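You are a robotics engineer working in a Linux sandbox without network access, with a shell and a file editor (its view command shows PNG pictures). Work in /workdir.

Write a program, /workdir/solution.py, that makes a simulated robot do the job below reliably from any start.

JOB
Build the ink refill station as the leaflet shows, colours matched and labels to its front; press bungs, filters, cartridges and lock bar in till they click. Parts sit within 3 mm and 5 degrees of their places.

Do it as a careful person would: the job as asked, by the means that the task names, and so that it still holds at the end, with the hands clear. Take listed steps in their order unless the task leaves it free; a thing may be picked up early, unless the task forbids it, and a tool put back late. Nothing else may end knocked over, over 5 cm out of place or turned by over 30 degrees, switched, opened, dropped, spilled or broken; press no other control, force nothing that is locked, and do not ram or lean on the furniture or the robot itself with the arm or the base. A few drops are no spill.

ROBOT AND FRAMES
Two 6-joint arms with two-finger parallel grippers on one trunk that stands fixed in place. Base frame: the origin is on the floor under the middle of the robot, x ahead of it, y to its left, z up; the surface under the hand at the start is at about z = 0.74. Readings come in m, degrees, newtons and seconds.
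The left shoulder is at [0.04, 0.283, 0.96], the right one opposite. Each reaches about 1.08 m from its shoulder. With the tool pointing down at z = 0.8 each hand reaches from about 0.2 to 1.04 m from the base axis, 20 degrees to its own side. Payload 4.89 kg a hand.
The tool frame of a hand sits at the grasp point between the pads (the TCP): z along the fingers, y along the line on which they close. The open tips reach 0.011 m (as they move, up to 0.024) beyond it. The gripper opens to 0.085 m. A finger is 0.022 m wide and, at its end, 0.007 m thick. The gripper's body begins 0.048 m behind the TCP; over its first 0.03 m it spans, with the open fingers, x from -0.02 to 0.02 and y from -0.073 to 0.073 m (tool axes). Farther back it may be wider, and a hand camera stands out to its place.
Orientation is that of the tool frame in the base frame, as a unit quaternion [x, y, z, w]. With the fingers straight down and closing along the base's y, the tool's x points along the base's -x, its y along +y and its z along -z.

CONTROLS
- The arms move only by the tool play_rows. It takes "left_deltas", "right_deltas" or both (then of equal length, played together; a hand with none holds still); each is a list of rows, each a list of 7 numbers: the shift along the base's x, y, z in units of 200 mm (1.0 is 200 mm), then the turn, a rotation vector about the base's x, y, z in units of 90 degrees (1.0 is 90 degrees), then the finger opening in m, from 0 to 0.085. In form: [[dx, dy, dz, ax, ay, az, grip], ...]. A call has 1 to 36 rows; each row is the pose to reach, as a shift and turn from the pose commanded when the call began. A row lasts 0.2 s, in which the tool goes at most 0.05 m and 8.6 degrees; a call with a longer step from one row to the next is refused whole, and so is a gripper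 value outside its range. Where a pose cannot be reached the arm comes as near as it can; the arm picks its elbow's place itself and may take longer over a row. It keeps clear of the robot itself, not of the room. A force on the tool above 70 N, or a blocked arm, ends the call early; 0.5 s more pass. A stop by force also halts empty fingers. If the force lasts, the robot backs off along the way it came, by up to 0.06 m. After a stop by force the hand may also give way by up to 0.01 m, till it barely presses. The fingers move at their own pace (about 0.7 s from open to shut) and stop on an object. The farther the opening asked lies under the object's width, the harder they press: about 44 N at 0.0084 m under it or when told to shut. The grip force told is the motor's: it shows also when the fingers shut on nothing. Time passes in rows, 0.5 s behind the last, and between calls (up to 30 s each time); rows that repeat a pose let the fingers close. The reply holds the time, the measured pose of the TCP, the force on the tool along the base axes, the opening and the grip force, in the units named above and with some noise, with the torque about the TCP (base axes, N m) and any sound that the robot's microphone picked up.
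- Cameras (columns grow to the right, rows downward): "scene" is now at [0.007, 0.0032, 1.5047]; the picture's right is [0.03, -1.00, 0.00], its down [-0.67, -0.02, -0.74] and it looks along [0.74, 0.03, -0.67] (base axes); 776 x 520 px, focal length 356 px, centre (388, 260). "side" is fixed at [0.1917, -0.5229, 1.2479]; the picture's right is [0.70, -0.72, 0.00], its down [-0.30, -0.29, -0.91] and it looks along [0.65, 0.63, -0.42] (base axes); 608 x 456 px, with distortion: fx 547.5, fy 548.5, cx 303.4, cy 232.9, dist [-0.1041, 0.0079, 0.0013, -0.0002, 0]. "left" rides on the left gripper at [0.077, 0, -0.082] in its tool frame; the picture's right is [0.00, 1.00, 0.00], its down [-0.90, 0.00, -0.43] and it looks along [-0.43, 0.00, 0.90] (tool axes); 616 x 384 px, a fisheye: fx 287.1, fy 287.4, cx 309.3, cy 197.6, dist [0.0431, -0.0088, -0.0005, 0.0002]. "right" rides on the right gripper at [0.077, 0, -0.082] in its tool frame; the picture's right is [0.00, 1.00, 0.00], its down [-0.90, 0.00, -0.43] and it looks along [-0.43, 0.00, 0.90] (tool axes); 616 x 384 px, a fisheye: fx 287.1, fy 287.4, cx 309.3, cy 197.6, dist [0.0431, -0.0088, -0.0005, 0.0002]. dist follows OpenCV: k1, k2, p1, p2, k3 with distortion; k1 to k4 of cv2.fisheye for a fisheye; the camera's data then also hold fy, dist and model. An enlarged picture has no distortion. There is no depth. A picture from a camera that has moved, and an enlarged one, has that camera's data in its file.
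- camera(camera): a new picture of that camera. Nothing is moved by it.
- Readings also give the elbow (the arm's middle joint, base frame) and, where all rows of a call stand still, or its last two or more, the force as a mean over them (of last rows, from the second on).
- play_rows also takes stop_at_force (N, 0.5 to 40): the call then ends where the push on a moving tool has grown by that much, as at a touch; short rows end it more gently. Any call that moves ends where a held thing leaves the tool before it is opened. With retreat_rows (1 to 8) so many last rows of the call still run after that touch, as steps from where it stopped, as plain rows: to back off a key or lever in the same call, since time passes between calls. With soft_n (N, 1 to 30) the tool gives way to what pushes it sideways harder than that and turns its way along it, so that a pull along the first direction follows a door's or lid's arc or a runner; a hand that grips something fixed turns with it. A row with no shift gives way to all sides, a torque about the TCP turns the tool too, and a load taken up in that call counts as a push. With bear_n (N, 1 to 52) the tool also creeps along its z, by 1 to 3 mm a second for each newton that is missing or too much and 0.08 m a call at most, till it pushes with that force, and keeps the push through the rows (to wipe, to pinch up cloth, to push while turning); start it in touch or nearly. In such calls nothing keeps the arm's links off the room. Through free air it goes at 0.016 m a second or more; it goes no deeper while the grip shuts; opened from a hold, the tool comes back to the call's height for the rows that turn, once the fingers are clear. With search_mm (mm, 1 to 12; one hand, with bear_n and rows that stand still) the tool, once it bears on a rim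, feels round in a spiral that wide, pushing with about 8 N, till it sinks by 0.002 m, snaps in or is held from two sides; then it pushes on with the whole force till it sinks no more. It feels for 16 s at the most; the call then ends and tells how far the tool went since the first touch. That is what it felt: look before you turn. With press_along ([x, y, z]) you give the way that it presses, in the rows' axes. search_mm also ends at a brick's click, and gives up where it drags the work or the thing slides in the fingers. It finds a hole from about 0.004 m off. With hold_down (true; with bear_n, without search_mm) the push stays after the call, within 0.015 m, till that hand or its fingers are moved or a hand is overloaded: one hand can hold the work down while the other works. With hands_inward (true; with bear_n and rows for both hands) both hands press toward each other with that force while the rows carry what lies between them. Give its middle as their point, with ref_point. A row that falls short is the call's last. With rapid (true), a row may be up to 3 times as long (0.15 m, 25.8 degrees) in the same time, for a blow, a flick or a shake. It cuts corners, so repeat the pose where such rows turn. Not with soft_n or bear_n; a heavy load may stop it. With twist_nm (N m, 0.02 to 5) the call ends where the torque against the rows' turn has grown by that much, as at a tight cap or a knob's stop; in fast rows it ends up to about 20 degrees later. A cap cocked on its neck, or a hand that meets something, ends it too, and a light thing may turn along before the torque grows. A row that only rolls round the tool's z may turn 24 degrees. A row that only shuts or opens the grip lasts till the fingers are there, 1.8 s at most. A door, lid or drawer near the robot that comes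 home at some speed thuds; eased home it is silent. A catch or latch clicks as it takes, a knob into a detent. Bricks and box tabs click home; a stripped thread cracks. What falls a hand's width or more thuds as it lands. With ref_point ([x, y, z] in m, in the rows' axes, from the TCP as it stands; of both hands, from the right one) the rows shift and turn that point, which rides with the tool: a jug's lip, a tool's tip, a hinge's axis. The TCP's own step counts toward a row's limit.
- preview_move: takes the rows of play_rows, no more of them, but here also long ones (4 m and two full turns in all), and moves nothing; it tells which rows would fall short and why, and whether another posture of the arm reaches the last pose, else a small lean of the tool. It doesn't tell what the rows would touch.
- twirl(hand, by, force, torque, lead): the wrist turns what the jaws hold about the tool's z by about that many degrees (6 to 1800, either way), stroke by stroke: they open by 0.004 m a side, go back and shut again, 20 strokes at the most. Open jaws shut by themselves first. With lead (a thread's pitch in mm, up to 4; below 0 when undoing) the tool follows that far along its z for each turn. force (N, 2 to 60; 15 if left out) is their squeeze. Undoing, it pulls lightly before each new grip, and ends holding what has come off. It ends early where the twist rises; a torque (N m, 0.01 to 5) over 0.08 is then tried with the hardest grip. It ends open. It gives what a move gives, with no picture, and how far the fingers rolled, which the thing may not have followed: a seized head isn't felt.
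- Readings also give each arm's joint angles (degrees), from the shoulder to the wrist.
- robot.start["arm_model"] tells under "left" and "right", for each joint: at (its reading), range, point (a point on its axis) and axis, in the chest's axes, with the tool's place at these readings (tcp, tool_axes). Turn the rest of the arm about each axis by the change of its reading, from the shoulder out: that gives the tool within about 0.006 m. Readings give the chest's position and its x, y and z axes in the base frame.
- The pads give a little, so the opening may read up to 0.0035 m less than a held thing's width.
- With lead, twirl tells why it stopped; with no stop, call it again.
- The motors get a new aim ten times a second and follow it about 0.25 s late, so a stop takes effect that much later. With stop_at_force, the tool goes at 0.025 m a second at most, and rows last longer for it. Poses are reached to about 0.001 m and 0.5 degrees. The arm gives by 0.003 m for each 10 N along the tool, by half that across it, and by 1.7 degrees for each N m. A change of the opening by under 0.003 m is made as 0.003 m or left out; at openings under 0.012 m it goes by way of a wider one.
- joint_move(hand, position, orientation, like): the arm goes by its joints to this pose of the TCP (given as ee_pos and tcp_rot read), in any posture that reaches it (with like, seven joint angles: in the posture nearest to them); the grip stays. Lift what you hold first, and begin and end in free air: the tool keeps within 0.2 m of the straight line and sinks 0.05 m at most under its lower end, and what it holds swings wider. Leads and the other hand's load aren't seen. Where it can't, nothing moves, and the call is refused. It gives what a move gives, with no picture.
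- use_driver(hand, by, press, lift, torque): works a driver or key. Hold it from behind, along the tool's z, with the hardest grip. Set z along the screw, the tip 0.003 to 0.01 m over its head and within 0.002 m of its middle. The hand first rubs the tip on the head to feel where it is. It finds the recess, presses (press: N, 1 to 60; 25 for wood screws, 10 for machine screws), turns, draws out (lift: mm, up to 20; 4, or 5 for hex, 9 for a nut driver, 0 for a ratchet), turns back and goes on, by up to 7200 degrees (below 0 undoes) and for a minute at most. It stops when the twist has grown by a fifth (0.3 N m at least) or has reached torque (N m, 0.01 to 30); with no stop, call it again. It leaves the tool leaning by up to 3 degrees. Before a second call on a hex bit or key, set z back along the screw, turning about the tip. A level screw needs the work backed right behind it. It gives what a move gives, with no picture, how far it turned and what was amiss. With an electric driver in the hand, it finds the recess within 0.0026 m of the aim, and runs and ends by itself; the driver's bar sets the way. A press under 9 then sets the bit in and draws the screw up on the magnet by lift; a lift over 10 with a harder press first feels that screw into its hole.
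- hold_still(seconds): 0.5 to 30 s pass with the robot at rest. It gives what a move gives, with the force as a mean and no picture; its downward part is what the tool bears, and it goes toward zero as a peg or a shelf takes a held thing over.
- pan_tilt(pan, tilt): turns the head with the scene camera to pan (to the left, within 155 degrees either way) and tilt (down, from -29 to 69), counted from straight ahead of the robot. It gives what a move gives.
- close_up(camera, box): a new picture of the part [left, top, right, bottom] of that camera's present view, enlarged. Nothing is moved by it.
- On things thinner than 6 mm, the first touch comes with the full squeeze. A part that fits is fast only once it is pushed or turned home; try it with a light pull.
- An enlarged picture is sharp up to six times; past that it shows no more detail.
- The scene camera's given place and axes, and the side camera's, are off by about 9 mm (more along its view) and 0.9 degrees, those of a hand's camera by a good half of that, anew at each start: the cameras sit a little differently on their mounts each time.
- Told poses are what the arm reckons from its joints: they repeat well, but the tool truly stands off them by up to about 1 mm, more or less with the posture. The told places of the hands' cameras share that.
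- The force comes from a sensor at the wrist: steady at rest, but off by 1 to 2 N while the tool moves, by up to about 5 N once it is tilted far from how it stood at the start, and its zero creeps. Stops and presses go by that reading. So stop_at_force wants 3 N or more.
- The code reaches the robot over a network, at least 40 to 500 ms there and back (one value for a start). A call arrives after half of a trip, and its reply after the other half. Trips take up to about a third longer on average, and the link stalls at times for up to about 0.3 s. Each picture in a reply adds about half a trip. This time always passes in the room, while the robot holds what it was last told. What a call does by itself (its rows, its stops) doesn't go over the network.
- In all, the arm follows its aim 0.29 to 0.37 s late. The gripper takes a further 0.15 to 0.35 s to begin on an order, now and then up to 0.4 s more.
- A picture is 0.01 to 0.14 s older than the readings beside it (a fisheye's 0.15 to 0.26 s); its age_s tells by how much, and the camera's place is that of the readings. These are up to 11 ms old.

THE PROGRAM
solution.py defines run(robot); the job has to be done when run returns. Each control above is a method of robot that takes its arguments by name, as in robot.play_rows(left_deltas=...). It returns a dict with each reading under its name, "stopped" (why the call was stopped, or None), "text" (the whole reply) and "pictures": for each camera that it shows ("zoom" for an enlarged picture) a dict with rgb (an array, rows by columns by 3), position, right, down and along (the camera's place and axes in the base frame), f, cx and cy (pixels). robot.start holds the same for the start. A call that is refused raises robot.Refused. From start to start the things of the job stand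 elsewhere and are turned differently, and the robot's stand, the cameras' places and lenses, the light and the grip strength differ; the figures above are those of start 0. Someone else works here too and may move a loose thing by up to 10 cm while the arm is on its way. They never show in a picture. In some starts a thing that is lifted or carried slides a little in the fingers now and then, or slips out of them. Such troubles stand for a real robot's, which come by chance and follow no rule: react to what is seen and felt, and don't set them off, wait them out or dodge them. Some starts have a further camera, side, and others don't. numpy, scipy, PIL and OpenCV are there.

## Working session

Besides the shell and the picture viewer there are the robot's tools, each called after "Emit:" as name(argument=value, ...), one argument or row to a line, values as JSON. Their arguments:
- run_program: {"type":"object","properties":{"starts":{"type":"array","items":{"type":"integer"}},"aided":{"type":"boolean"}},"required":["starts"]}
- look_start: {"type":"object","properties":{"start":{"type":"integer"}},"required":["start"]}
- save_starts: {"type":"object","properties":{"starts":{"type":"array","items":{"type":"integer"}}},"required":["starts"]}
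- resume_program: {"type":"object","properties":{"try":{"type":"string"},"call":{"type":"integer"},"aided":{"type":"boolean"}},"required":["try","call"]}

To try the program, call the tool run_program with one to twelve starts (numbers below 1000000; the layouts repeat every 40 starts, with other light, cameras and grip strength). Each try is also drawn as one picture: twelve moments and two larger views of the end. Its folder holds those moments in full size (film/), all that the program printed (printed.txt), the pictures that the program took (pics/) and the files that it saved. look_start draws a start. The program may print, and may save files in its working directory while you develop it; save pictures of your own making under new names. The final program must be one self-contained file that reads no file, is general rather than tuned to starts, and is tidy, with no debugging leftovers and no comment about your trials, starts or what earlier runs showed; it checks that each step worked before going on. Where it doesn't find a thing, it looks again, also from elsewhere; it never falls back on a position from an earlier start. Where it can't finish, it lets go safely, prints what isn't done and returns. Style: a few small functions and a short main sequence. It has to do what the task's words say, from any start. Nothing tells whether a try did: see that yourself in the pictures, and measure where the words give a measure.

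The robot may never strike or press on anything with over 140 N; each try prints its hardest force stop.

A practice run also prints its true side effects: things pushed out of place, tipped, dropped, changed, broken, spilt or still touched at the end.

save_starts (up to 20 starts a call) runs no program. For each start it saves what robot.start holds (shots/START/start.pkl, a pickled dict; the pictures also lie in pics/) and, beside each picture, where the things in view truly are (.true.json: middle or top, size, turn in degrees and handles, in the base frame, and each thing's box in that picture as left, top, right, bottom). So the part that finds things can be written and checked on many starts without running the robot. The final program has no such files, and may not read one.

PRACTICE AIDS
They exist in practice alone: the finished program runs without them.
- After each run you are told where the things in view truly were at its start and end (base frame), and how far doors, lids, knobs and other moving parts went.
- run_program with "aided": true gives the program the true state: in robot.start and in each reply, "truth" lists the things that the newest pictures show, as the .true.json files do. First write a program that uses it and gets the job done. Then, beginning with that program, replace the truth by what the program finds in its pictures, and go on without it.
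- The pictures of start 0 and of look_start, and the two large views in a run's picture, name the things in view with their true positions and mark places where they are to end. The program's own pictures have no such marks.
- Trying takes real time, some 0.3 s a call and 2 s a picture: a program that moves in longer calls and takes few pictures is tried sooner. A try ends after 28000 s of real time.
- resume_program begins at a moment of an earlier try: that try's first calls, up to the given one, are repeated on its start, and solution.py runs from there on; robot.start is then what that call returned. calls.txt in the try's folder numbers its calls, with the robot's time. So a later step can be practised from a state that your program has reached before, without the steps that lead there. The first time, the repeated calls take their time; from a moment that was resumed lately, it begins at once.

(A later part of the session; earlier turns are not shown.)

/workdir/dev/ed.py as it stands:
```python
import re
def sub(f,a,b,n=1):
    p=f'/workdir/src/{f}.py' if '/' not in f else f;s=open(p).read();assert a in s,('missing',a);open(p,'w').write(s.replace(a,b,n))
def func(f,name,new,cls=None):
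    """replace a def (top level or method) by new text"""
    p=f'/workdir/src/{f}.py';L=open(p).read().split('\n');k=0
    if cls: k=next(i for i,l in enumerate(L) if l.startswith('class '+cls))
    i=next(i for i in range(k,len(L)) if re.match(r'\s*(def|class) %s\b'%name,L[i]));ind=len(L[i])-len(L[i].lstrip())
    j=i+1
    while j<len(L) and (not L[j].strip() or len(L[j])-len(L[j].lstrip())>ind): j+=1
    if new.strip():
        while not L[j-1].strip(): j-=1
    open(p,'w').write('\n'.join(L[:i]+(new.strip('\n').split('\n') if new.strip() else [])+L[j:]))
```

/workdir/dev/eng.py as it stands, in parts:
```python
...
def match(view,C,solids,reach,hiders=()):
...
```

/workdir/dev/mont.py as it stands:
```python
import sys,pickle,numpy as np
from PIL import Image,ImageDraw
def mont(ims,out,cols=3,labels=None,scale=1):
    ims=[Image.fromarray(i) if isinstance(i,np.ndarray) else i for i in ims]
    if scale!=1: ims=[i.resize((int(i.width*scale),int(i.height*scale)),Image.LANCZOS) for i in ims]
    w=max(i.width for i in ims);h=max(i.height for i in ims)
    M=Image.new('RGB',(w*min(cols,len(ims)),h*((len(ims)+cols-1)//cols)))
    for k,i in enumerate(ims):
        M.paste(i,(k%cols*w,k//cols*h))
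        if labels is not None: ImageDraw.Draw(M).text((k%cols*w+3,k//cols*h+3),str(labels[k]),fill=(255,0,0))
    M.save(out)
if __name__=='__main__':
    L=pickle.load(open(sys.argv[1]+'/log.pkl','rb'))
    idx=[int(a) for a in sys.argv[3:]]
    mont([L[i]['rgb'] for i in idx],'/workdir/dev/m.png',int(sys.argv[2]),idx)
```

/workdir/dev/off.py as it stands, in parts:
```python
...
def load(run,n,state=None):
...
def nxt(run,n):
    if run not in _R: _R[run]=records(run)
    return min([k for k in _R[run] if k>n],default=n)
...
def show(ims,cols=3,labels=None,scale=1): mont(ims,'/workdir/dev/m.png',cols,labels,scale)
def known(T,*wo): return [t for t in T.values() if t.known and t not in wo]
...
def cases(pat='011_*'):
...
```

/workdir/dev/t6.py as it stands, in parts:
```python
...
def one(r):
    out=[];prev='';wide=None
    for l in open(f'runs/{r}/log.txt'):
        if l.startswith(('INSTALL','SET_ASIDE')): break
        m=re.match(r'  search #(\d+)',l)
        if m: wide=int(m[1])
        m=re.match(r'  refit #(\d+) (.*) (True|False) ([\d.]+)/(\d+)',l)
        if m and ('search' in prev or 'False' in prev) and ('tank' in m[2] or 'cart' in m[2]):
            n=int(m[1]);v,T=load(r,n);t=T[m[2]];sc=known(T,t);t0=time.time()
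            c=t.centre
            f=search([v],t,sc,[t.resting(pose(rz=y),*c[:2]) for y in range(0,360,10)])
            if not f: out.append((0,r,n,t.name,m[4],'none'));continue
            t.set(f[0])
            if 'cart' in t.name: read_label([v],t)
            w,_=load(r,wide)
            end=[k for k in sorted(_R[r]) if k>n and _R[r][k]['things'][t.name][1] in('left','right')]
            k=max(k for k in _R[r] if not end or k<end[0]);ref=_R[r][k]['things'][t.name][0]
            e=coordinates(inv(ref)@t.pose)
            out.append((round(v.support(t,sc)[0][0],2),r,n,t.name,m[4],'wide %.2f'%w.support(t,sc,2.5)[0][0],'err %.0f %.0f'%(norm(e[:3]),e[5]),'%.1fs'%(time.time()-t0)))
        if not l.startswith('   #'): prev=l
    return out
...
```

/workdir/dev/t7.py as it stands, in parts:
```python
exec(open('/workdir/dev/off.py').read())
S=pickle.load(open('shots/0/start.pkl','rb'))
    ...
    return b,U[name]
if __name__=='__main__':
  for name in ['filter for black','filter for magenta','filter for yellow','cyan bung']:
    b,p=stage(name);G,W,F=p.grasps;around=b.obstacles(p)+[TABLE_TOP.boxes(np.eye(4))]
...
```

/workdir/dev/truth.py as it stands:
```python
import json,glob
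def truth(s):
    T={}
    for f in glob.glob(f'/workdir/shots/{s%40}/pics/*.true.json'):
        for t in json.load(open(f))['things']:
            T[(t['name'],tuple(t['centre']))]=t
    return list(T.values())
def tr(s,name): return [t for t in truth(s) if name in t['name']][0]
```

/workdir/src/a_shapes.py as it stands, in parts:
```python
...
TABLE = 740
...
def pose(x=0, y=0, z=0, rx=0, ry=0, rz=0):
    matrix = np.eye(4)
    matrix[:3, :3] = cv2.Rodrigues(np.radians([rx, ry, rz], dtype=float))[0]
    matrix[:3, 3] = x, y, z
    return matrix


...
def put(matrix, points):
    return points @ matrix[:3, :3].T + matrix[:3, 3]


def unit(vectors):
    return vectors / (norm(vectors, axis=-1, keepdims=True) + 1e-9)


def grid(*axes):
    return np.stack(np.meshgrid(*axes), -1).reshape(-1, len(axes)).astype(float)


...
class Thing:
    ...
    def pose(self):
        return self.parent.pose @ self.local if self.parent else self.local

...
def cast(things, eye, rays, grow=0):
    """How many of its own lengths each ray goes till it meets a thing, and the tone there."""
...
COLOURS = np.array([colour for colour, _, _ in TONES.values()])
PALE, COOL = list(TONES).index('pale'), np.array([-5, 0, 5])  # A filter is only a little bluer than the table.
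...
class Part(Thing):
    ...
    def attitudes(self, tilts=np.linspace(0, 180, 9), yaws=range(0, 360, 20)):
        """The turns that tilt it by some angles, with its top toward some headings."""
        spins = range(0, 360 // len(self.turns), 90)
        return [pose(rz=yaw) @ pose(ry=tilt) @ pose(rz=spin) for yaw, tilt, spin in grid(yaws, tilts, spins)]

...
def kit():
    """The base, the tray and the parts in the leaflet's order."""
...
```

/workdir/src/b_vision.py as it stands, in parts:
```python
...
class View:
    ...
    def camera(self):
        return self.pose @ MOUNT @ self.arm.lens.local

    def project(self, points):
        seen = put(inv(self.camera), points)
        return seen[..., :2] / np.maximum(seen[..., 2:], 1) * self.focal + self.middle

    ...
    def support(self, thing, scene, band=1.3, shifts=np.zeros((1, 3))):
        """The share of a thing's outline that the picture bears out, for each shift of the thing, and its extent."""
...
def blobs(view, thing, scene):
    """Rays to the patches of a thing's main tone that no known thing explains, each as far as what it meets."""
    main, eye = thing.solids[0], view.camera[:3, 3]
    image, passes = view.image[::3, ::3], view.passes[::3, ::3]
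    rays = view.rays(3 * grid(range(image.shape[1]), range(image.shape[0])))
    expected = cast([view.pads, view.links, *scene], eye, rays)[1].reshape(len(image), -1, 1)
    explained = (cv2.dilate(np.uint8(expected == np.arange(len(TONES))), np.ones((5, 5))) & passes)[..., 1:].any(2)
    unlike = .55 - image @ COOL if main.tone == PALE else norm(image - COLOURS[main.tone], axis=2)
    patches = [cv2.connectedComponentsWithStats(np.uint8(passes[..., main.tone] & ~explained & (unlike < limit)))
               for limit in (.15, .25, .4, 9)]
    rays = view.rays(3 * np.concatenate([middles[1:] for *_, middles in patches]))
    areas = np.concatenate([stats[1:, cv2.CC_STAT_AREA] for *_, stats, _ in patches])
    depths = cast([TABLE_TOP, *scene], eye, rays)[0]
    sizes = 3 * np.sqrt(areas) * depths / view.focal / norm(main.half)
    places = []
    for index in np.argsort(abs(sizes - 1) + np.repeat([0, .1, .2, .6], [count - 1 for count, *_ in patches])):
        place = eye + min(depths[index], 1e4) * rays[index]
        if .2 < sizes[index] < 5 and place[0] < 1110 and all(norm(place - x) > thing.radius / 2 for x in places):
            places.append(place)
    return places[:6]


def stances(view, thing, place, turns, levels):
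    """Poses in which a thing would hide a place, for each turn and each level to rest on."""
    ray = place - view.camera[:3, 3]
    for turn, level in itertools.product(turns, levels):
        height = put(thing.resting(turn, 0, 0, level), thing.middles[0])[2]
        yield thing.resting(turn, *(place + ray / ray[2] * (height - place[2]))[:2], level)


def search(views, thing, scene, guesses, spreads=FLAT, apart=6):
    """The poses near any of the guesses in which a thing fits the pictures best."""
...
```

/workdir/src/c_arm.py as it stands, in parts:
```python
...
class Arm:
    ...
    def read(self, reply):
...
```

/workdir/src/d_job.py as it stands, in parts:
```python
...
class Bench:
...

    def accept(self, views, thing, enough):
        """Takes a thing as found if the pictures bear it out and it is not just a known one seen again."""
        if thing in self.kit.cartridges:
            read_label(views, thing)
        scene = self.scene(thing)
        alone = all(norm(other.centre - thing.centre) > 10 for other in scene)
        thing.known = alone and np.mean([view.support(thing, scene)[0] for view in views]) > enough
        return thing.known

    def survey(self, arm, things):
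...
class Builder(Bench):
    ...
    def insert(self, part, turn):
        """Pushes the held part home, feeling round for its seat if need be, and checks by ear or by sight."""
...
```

View /workdir/dev/m.png

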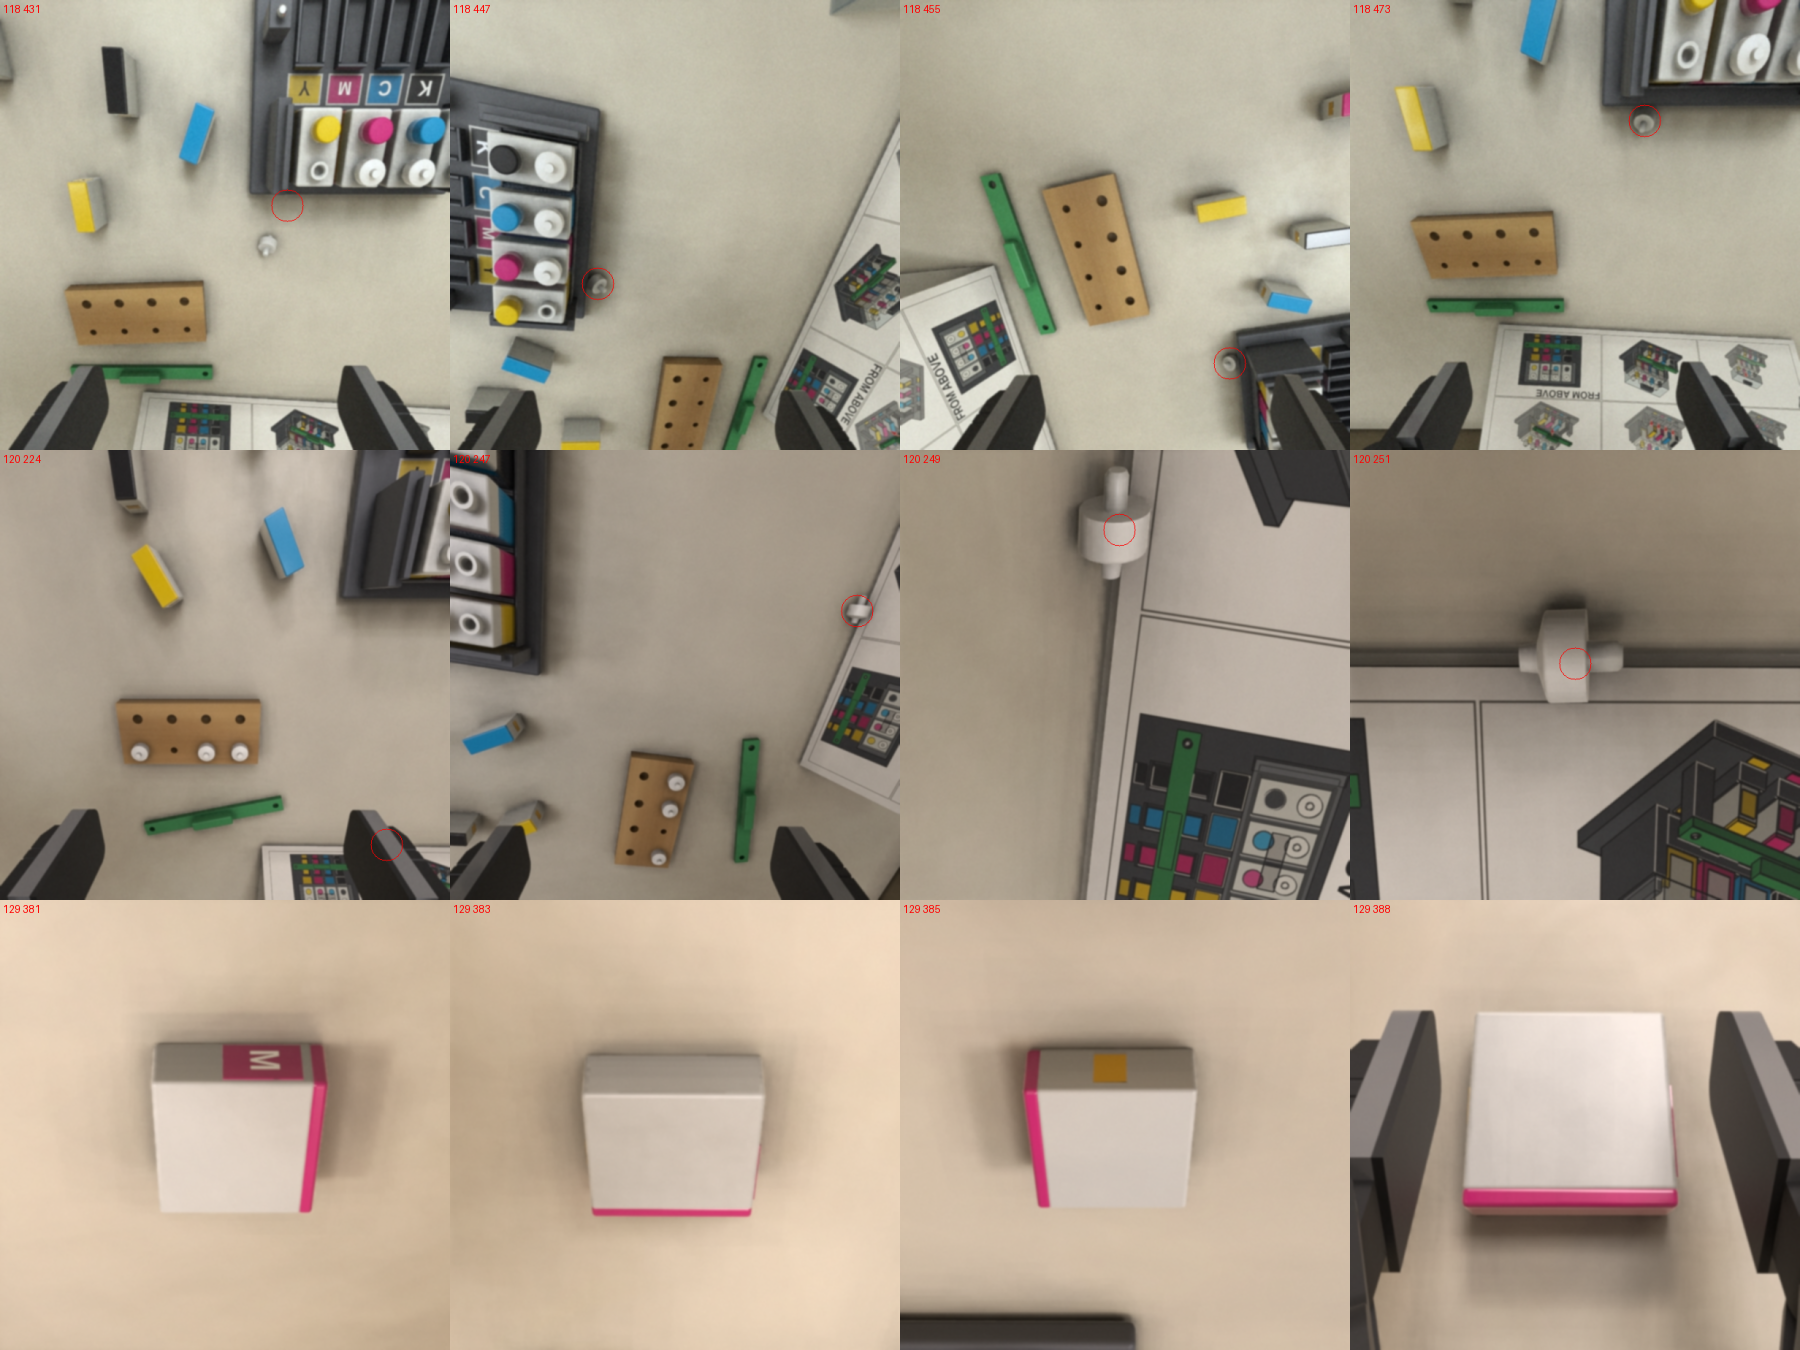

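```bash
cd /workdir && cat > dev/t9.py <<'EOF'
exec(open('/workdir/dev/off.py').read())
import re
from multiprocessing import Pool
def one(r):
    out=[];last=None
    for l in open(f'runs/{r}/log.txt'):
        m=re.match(r'  search #(\d+)',l)
        if m: last=int(m[1])
        m=re.match(r'  found (\w+ cartridge) .*\[(.*)\]',l)
        if m:
            ns=[last]
            for _ in m[2].split()[1:]: ns.append(nxt(r,ns[-1]))
            st=nxt(r,ns[-1])
            for n in ns:
                v,T=load(r,n,st);t=T[m[1]]
                if t.parent is not None: continue
                s=unit(put(inv(t.pose),v.camera[:3,3])-t.middle)[0]
                e=np.sign(s);s2=unit(put(inv(t.pose),v.camera[:3,3])-[22*e,0,21])[0]
                if s2*e>.08:
                    face=np.array([[(22*e,y,z) for y in np.linspace(-9,9,37)] for z in np.linspace(43,-1,89)])
                    out.append((r,n,m[1],s2,cv2.remap(v.image,np.float32(v.project(put(t.pose,face))),None,cv2.INTER_LINEAR)))
    return out
if __name__=='__main__':
    A=sum(Pool(2).map(one,[d.split('/')[-1] for d in sorted(glob.glob('runs/01[2-9]_*'))]),[])
    A.sort(key=lambda a:(a[3]>0,a[2]));pickle.dump(A,open('dev/faces.pkl','wb'));print(len(A))
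    show([cv2.resize(np.uint8(np.clip(a[4]*200,0,255)),None,fx=2,fy=2) for a in A],22,['%.2f'%a[3] for a in A])
EOF
python3 dev/t9.py
```

```text
86
```

View /workdir/dev/m.png

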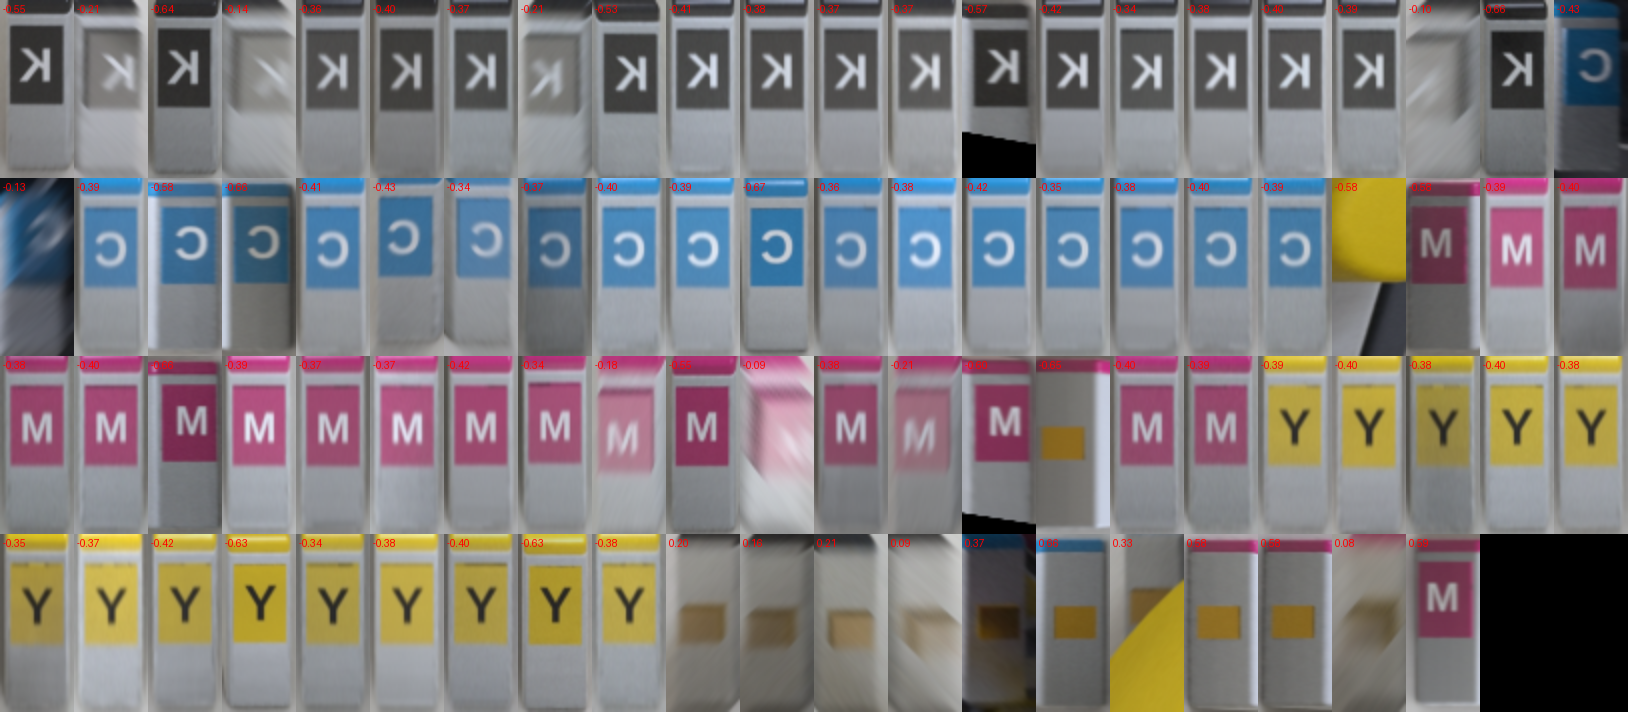

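```bash
cd /workdir && cat > /tmp/v.py <<'EOF'
import pickle,numpy as np
A=pickle.load(open('dev/faces.pkl','rb'))
o=[]
for r,n,name,s,im in A:
    up=np.median(im[18:31,10:27],(0,1));lo=np.median(im[60:73,10:27],(0,1))
    if abs(s)>.17:o.append(((up/lo).min().round(2),round(s,2),name[0]))
print(' '.join('%.2f(%.2f%s)'%x for x in sorted(o)[-32:]))
exec(open('/workdir/dev/off.py').read())
ims=[]
for r,n,p in [('118',447,(788,0,750)),('118',455,(788,0,750)),('118',473,(788,0,750)),('120',247,(1065,69,749))]:
    v,T=load('013_start'+r,n);c=v.project(np.array(p,float));im=cv2.getRectSubPix(np.uint8(np.clip(v.image*200,0,255)),(150,150),tuple(c)).astype(np.float32)/200
    ch=(im[...,2]-im[...,0])/(im[...,2]+im[...,0]+1e-3)
    b=np.log(im[...,2]+.05);th=cv2.morphologyEx(b,cv2.MORPH_TOPHAT,np.ones((45,45)))
    ims+=[cv2.resize(x,(300,300)) for x in (np.uint8(im*200),np.uint8(np.clip(128+ch*1500,0,255))[...,None].repeat(3,2),np.uint8(np.clip(th*300,0,255))[...,None].repeat(3,2))]
show(ims,6)
EOF
python3 /tmp/v.py
```

```text
0.49(-0.37m) 0.49(-0.34b) 0.50(-0.40m) 0.50(-0.38y) 0.50(-0.36c) 0.50(-0.35c) 0.51(-0.40c) 0.51(-0.39c) 0.51(-0.39m) 0.51(-0.37b) 0.51(-0.36b) 0.52(-0.43c) 0.52(-0.40m) 0.52(-0.39m) 0.53(-0.58m) 0.53(-0.34m) 0.54(-0.37m) 0.56(-0.37c) 0.59(-0.38m) 0.59(-0.34c) 0.64(0.33c) 0.68(-0.21b) 0.69(-0.21b) 0.70(-0.18m) 0.81(-0.21m) 0.89(0.37c) 1.00(-0.65m) 1.01(0.58m) 1.02(0.58m) 1.12(0.66c) 1.14(0.21b) 1.20(0.20b)
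```

View /workdir/dev/m.png

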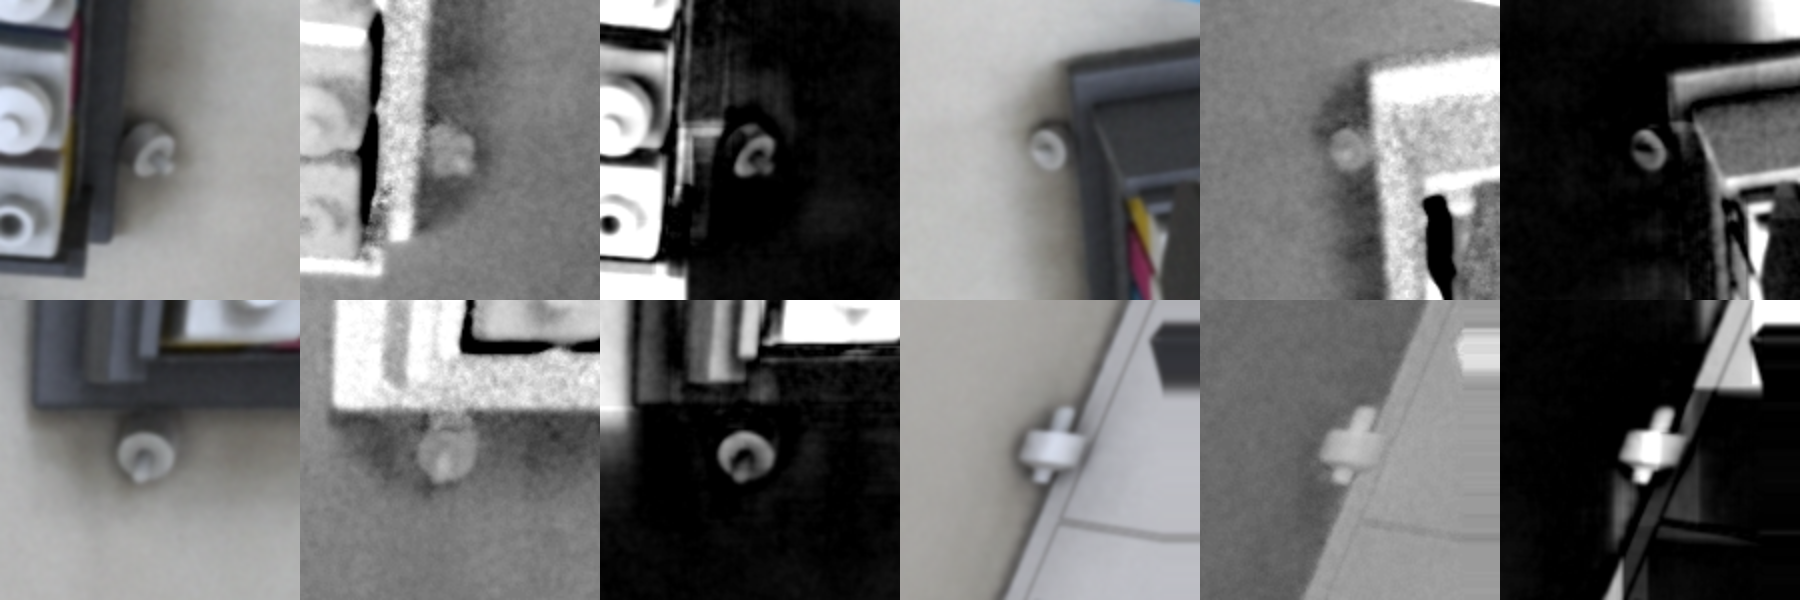

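```bash
cd /workdir && cat > /tmp/e.py <<'EOF'
import sys;sys.path.insert(0,'dev')
from ed import *
func('b_vision','read_label','''
def read_label(views, cartridge, scene):
    """Turns a cartridge's model so that its front is the end with the label; tells whether that could be seen."""
    votes = 0
    for view, end in itertools.product(views, (1, -1)):
        points = put(cartridge.pose, grid([22.5 * end], range(-4, 5), [7, 10, 13, 28, 31, 34]))
        eye, pixels = view.camera[:3, 3], view.project(points)
        facing = end * unit(eye - points.mean(0)) @ cartridge.pose[:3, 0]
        seen = (cast([view.pads, *scene], eye, points - eye)[0] > 1) & ((pixels > 0) & (pixels < view.size - 1)).all(1)
        if facing > .27 and seen.mean() > .85:
            colours = cv2.remap(view.image, np.float32(pixels[None]), None, cv2.INTER_LINEAR)
            plain, label = np.median(colours.reshape(9, 2, 3, 3), axis=(0, 2))
            votes += end * facing * (min((label / plain).min(), 1) - .75)
    if votes < 0:
        cartridge.local = cartridge.local @ pose(rz=180)
    return abs(votes) > .03
''')
func('d_job','accept','''
    def accept(self, views, thing, enough):
        """Takes a thing as found if the pictures bear it out and it is not just a known one seen again."""
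        scene = self.scene(thing)
        thing.known = ((thing not in self.kit.cartridges or read_label(views, thing, scene))
                       and all(norm(other.centre - thing.centre) > 10 for other in scene)
                       and np.mean([view.support(thing, scene)[0] for view in views]) > enough)
        return thing.known
''')
sub('b_vision','''    unlike = .55 - image @ COOL if main.tone == PALE else norm(image - COLOURS[main.tone], axis=2)
''','''    unlike = norm(image - COLOURS[main.tone], axis=2)
    if main.tone == PALE:
        blue = image[..., 2] + .05
        brighter = cv2.morphologyEx(np.log(blue), cv2.MORPH_TOPHAT, np.ones((15, 15)))
        unlike = .55 - .7 * image @ COOL / blue - brighter.clip(0, .4) / 2
''')
EOF
python3 /tmp/e.py; cat > dev/t10.py <<'EOF'
exec(open('/workdir/dev/off.py').read())
import re
from multiprocessing import Pool
cv2.setNumThreads(1)
def seeks(kind):
    L=[('013_start118',n,'filter for yellow',(788,0,750)) for n in(447,455,473)] if 'filter' in kind else []
    for f in sorted(glob.glob('runs/01[2-9]_*/log.txt')):
        ss=[];on=False
        for l in open(f):
            if l.startswith('SEEK'): ss=[];on=True
            m=re.match(r'  search #(\d+)',l)
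            if m: ss.append(int(m[1]))
            m=re.match(r'  found (.*) \((\S+) (\S+) (\S+) tilt',l)
            if m and on and kind in m[1] and len(ss)>1 and ss[-1]-ss[-2]<=3: L.append((f.split('/')[1],ss[-2],m[1],[float(m[i]) for i in(2,3,4)]))
    return L+[(c.run,c.n,c.name,c.p) for c in cases() if kind in c.name and c.p[2]>700]
def one(a):
    r,n,name,p=a;v,T=load(r,n);t=T[name];t.known=False;sc=known(T,t);p=np.array(p,float);t0=time.time()
    pl=blobs(v,t,sc);d=[int(norm(np.cross(unit(x-v.camera[:3,3]),p-v.camera[:3,3]))) for x in pl]
    g=[g for place in pl for g in stances(v,t,place,t.attitudes(),{TABLE,round(place[2])})]
    e=[int(norm(put(x,t.middle)-p)) for x in search([v],t,sc,g,apart=3)]
    return f'{r[1:3]}/{r[9:]} {n} {p.round()} {d} {e} {time.time()-t0:.0f}s',bool(e) and e[0]<20
if __name__=='__main__':
    k=0
    for s,ok in Pool(2).imap(one,seeks(sys.argv[1])):
        k+=ok
        if not ok or len(sys.argv)>2: print(s,flush=True)
    print(k,'ok')
EOF
timeout 570 python3 dev/t10.py filter v
```

```text
13/118 447 [788.   0. 750.] [2, 80, 237, 179, 194, 112] [1] 12s
13/118 455 [788.   0. 750.] [254, 0, 296, 244, 177, 267] [2] 13s
13/118 473 [788.   0. 750.] [216, 204, 203, 1, 213, 197] [365, 2] 12s
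12/104 193 [ 756. -318.  749.] [186, 3, 348, 317, 271, 160] [0] 13s
12/104 211 [ 621. -281.  749.] [0, 225, 158, 133, 193, 234] [2] 8s
12/4 215 [ 704. -138.  748.] [4, 286, 274, 77, 273, 290] [9] 12s
12/4 234 [ 698. -220.  748.] [1, 171, 149, 229, 170, 232] [1] 10s
12/4 252 [ 698. -221.  748.] [2, 228, 150, 170, 232, 195] [1] 13s
12/4 270 [ 698. -221.  748.] [2, 171, 149, 171, 228, 232] [1] 11s
13/115 276 [ 931. -217.  760.] [0, 231, 214, 149, 71, 197] [9] 16s
13/115 330 [ 919. -163.  766.] [161, 167, 1, 244, 172, 143] [1] 12s
13/116 264 [ 930. -174.  763.] [1, 211, 204, 200, 187, 256] [8] 14s
13/116 292 [ 886. -148.  771.] [2, 191, 182, 162, 129, 228] [2] 16s
13/117 284 [ 934. -190.  759.] [1, 219, 153, 115, 257, 127] [11] 16s
13/118 404 [ 928. -141.  760.] [0, 124, 69, 237, 137, 227] [9] 15s
13/119 267 [ 935. -167.  760.] [259, 1, 135, 125, 197, 103] [9] 14s
13/119 308 [ 941. -237.  760.] [1, 217, 206, 223, 154, 147] [9] 13s
13/120 247 [1065.   70.  747.] [3, 130, 8, 377, 82, 354] [2] 9s
13/124 329 [ 883. -131.  760.] [131, 1, 142, 143, 153, 65] [9] 15s
13/127 258 [ 912. -266.  760.] [0, 180, 181, 211, 209, 117] [6] 13s
13/129 261 [ 936. -132.  760.] [1, 180, 63, 95, 179, 183] [9] 16s
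13/129 302 [ 940. -204.  760.] [1, 106, 221, 71, 137, 64] [9] 20s
13/130 313 [ 945. -183.  760.] [0, 110, 74, 126, 156, 94] [10] 14s
13/131 400 [ 925. -138.  759.] [1, 114, 78, 166, 113, 266] [11] 15s
13/131 453 [ 921. -275.  748.] [2, 399, 298, 275, 386, 370] [2] 20s
13/131 474 [780. 260. 749.] [1, 212, 169, 235, 239, 208] [2] 15s
13/131 488 [856. 141. 749.] [3, 239, 167, 147, 268, 151] [1] 16s
13/131 507 [782. 261. 751.] [1, 169, 214, 196, 222, 204] [1] 18s
11/121 115 [ 935. -172.  760.] [0, 67, 237, 144, 162, 87] [9] 14s
11/121 139 [885. -71. 750.] [2, 106, 121, 152, 163, 142] [2] 17s
11/122 99 [ 933. -162.  760.] [189, 1, 162, 278, 165, 138] [10] 11s
11/122 123 [890. -93. 765.] [1, 135, 99, 71, 164, 137] [4, 76] 15s
11/122 138 [927. -89. 760.] [1, 179, 101, 69, 32, 122] [9, 40] 16s
11/123 108 [ 914. -169.  760.] [42, 1, 227, 235, 242, 100] [9] 15s
11/123 123 [819. -50. 749.] [146, 3, 143, 168, 139, 119] [3] 18s
11/123 138 [ 915. -133.  760.] [70, 130, 188, 1, 35, 244] [10, 129] 15s
11/125 99 [ 903. -157.  768.] [0, 136, 206, 64, 147, 221] [1] 13s
11/125 114 [ 947. -174.  760.] [1, 209, 42, 267, 184, 250] [9] 12s
11/125 138 [ 942. -133.  768.] [39, 191, 158, 1, 104, 45] [40, 110] 16s
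11/126 99 [ 835. -199.  749.] [0, 111, 262, 95, 81, 228] [1] 11s
11/126 114 [ 811. -124.  749.] [0, 74, 206, 212, 210, 193] [0, 77] 11s
11/126 138 [ 921. -168.  767.] [121, 1, 266, 72, 93, 182] [120, 94] 12s
11/4 89 [ 917. -169.  760.] [176, 144, 1, 124, 123, 147] [9] 15s
11/4 113 [749. -72. 750.] [225, 164, 230, 176, 2, 107] [2] 14s
11/4 128 [852. -62. 750.] [1, 113, 104, 139, 136, 155] [2, 104] 15s
42 ok
```

```bash
cd /workdir/runs; f(){ awk -v n="$2" '/^INSTALL/{p=index($0,n)} p' 013_start$1/log.txt | grep -v "^   #\|search\|None\|refit.*base" | sed "s/$2//" | cut -c1-170; }; f 118 "yellow tank"; echo; f 131 "magenta bung"; echo;  f 131 "filter for yellow"; grep -c "DRAG\|PRESS\|search_mm" 013*/log.txt | tr '\n' ' '
```

```text
INSTALL [''] real 989 cpu 158
  plan  ('left', 52.0, '[845.6 277.0 808.7 -0.0 -0.0 -85.2]', '[735.8 5.2 822.7 -0.0 -0.0 -90.0]', '(736 5 794 tilt 0 head 0)')
  refit #141  True 0.89/213 d [-0.1 -0.5 0.0 0.0 0.0 -0.4] now [845.5 276.5 740.0 0.0 0.0 4.4]
DROP  4
SETBACK it slipped out of the fingers
SEEK [''] real 1009 cpu 158
  found  (915 218 754 tilt 90 head 1) [0.87 0.99 0.93]
SET_ASIDE [''] real 1282 cpu 255
  plan  ('left', 52.0, '[909.0 218.4 769.9 0.1 -5.0 1.2]', '[786.0 263.4 769.9 1.3 -4.9 30.0]', '(791 266 754 tilt 90 head 30)')
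  refit #156  True 0.92/134 d [0.3 -0.0 1.0 -0.0 -0.6 0.0] now [876.4 218.0 753.8 69.0 69.7 69.7]
  push  2 off [-0.14 -0.6 ] short 0.6 False
SEEK [''] real 1335 cpu 259
  found  (790 265 754 tilt 90 head 30) [0.76 0.87 0.85]
SET_ASIDE [''] real 1701 cpu 362
  plan  ('left', 52.0, '[795.0 268.6 766.8 -10.5 39.1 28.9]', '[780.0 273.0 785.9 -39.0 -39.0 -83.7]', '(780 260 780 tilt 0 head 0)')
  refit #174  True 0.98/149 d [-0.5 0.0 1.1 0.0 0.1 -0.0] now [756.5 245.7 753.8 52.3 90.8 90.8]
SETBACK it slipped out of the fingers
SEEK [''] real 1739 cpu 362
  found  (803 156 761 tilt 90 head -87) [0.87 0.77 0.52]
SET_ASIDE [''] real 2107 cpu 453
  plan  ('left', 52.0, '[807.5 162.4 776.2 -17.1 8.4 -85.4]', '[786.0 263.4 769.9 1.3 -4.9 30.0]', '(791 267 754 tilt 90 head 30)')
  refit #189  True 0.78/147 d [0.4 0.1 0.9 0.0 -0.1 0.0] now [800.6 194.7 760.6 20.8 -119.0 120.4]
  push  2 off [0.18 0.05] short 0.2 False
SEEK [''] real 2169 cpu 458
  found  (790 266 754 tilt 90 head 31) [0.72 0.88 0.71]
SET_ASIDE [''] real 2754 cpu 580
  plan  ('left', 52.0, '[795.7 269.5 766.8 -10.7 39.0 29.3]', '[767.0 260.0 785.9 -0.0 -50.0 -0.0]', '(780 260 780 tilt 0 head -90)')
  refit #208  True 0.98/151 d [-0.1 -0.0 1.1 0.0 0.3 0.0] now [757.0 246.8 753.8 -81.0 46.5 -46.5]
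SETBACK it slipped out of the fingers
SEEK [''] real 2778 cpu 580
  found  (898 279 754 tilt 90 head 51) [0.81 0.85 0.89]
SET_ASIDE [''] real 3226 cpu 698
  plan  ('left', 52.0, '[882.7 261.0 768.5 15.6 -32.6 49.5]', '[769.5 280.0 768.5 -0.0 -35.0 0.0]', '(793 280 754 tilt 90 head 0)')
  refit #222  True 0.93/133 d [-0.1 -0.0 0.4 -0.0 -0.4 -0.0] now [872.9 248.7 753.8 37.3 104.6 104.6]
  push  2 off [-0.52  0.4 ] short 0.4 False
SEEK [''] real 3276 cpu 702
  found  (792 280 754 tilt 91 head -0) [0.95 0.99 0.96]
SET_ASIDE [''] real 3740 cpu 830
  plan  ('left', 52.0, '[799.6 280.2 764.8 0.0 35.0 -0.0]', '[780.0 291.0 787.6 -42.9 -42.9 -82.4]', '(780 280 780 tilt 0 head 0)')
  refit #240  True 0.92/147 d [0.3 0.0 0.2 -0.0 -0.2 0.0] now [752.2 280.5 753.8 69.4 69.1 69.1]
  push  2 off [ 0.5  -0.57] short -0.6 False
  plan  ('left', 52.0, '[780.0 280.0 808.7 -0.0 -0.0 -90.0]', '[735.8 5.2 822.7 -0.0 -0.0 -90.0]', '(736 5 794 tilt 0 head 0)')
  refit #251  True 0.94/213 d [0.5 -2.7 0.0 0.0 0.0 0.1] now [780.5 277.3 740.0 0.0 0.0 0.1]
  push  5 off [-0.79  1.08] short 3.8 False
  refit #263  True 0.95/143 d [-0.8 1.8 0.0 0.0 0.0 0.5] now [39.4 -49.4 14.0 0.0 0.0 0.5]

INSTALL [''] real 2326 cpu 360
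  plan  ('right', 16.0, '[875.1 -72.6 783.3 0.4 -5.0 9.6]', '[720.1 39.5 858.7 0.0 -5.0 0.3]', '(722 39 834 tilt 0 head -180)')
  refit #297  True 0.99/74 d [0.1 0.1 0.0 0.0 0.0 -0.1] now [-18.1 53.9 9.0 0.0 0.0 179.9]
DROP  5
SETBACK it slipped out of the fingers
SEEK [''] real 2337 cpu 360
  found  (838 -46 749 tilt 180 head 100) [0.99 0.99 1.  ]
SET_ASIDE [''] real 2463 cpu 383
  plan  ('left', 16.0, '[836.1 -46.3 765.3 -0.1 -5.0 -2.6]', '[778.2 260.0 765.3 0.0 -5.0 -0.0]', '(780 260 750 tilt 180 head -180)')
  refit #314  True 0.98/81 d [-0.6 1.2 -0.0 -0.0 0.0 0.6] now [838.6 -45.2 759.0 -5.1 -179.9 0.0]
  push  2 off [-0.51  0.17] short -0.0 True
SEEK [''] real 2579 cpu 403
  found  (779 261 742 tilt 0 head -163) [0.84 0.87 0.95]
  plan  ('left', 16.0, '[779.0 261.2 774.4 0.0 0.0 5.9]', '[721.9 39.5 858.8 0.0 -0.0 0.3]', '(722 39 834 tilt 0 head -180)')
  refit #332  True 1.00/81 d [3.2 1.3 -0.0 -0.0 0.0 -1.5] now [775.9 259.5 740.0 -0.0 0.0 -175.6]
SETBACK the fingers did not get hold of it
SEEK [''] real 2724 cpu 423
  found  (779 260 749 tilt 180 head 110) [0.99 0.98 0.99]
SET_ASIDE [''] real 2847 cpu 442
  plan  ('left', 16.0, '[784.9 270.1 765.4 -23.2 40.9 55.9]', '[770.0 277.3 766.2 -23.5 -40.7 -56.8]', '(778 264 755 tilt 90 head -60)')
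  refit #346  True 0.89/80 d [-0.5 0.1 0.0 0.0 0.0 0.6] now [779.3 261.0 759.0 -87.9 157.1 0.0]
  push  2 off [0.36 0.41] short -1.0 True
SEEK [''] real 2999 cpu 459
  found  (777 265 748 tilt 92 head -61) [0.84 0.91 1.  ]
  plan  ('left', 16.0, '[784.1 252.1 765.8 21.4 36.0 -58.7]', '[704.1 39.4 848.1 0.1 -50.0 0.3]', '(722 39 834 tilt 0 head 0)')
  refit #366  True 0.93/88 d [-0.0 0.3 1.5 0.1 0.0 0.0] now [773.8 271.6 748.0 47.9 80.5 -47.9]
  refit #373 magenta tank True 0.66/132 d [2.3 -0.8 0.0 0.0 0.0 0.0] now [39.9 -17.1 14.0 0.0 0.0 -0.1]
  push  29 off [-0.44 -0.23] short 0.3 True

INSTALL [''] real 3619 cpu 554
  plan  ('right', 18.0, '[914.5 -66.0 782.6 0.4 -5.0 9.6]', '[751.4 3.7 858.5 -1.3 -4.9 -30.1]', '(749 5 836 tilt 0 head -30)')
  refit #447  True 0.99/128 d [0.2 -0.3 0.0 0.0 0.0 -1.3] now [18.2 53.7 9.0 0.0 0.0 -1.3]
SETBACK it slipped out of the fingers
SEEK [''] real 3631 cpu 554
  found  (921 -275 748 tilt 90 head 56) [0.66 0.86 0.6 ]
SET_ASIDE [''] real 3710 cpu 591
  plan  ('right', 23.0, '[919.1 -274.1 768.6 -1.5 -4.8 -34.4]', '[774.8 255.5 767.5 5.2 -19.5 29.7]', '(781 259 749 tilt 90 head 120)')
  refit #461  True 0.95/158 d [0.1 0.1 -0.0 0.3 -0.3 0.0] now [913.9 -284.5 749.0 -8.9 99.6 76.7]
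  push  2 off [ 0.16 -0.04] short -0.2 True
SEEK [''] real 3750 cpu 601
  found  (780 260 749 tilt 91 head 122) [0.62 0.84 0.76]
SET_ASIDE [''] real 3848 cpu 638
  plan  ('left', 18.0, '[773.0 272.3 764.8 -52.4 29.3 112.4]', '[764.2 260.0 765.6 0.0 -40.0 0.0]', '(780 260 752 tilt 0 head 0)')
  refit #482  True 0.93/147 d [-0.0 0.1 1.3 0.0 -0.0 0.0] now [785.6 251.5 749.0 -91.8 51.4 91.8]
SETBACK it slipped out of the fingers
SEEK [''] real 3867 cpu 639
  found  (856 141 749 tilt 89 head 122) [0.82 0.79 0.74]
SET_ASIDE [''] real 3944 cpu 669
  plan  ('left', 18.0, '[848.7 152.9 764.8 -52.7 29.1 112.9]', '[764.2 260.0 765.6 0.0 -40.0 0.0]', '(780 260 752 tilt 0 head 0)')
  refit #496  True 0.93/147 d [0.0 -0.1 1.1 0.4 -0.0 -0.0] now [861.9 132.1 749.0 -91.9 51.2 91.9]
  push  2 off [0.85 0.33] short 2.2 True
SEEK [''] real 3975 cpu 669
  found  (782 261 751 tilt 0 head 178) [0.81 0.99 0.91]
  plan  ('left', 18.0, '[785.6 260.9 773.3 0.0 0.0 5.4]', '[752.9 2.8 858.2 -0.0 -0.0 -30.2]', '(749 5 836 tilt 0 head 150)')
  refit #515  True 0.96/128 d [-0.2 0.1 0.0 0.0 -0.0 3.6] now [781.9 260.5 740.0 -0.0 0.0 -170.9]
  refit #522 yellow tank True 0.53/145 d [0.3 0.3 0.0 0.0 0.0 0.2] now [39.8 -50.9 14.0 0.0 0.0 -0.3]
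  push  29 off [ 0.07 -0.42] short -0.1 True
013_start115/log.txt:0 013_start116/log.txt:1 013_start117/log.txt:0 013_start118/log.txt:0 013_start119/log.txt:0 013_start120/log.txt:22 013_start124/log.txt:0 013_start127/log.txt:0 013_start128/log.txt:0 013_start129/log.txt:0 013_start130/log.txt:1 013_start131/log.txt:0 
```

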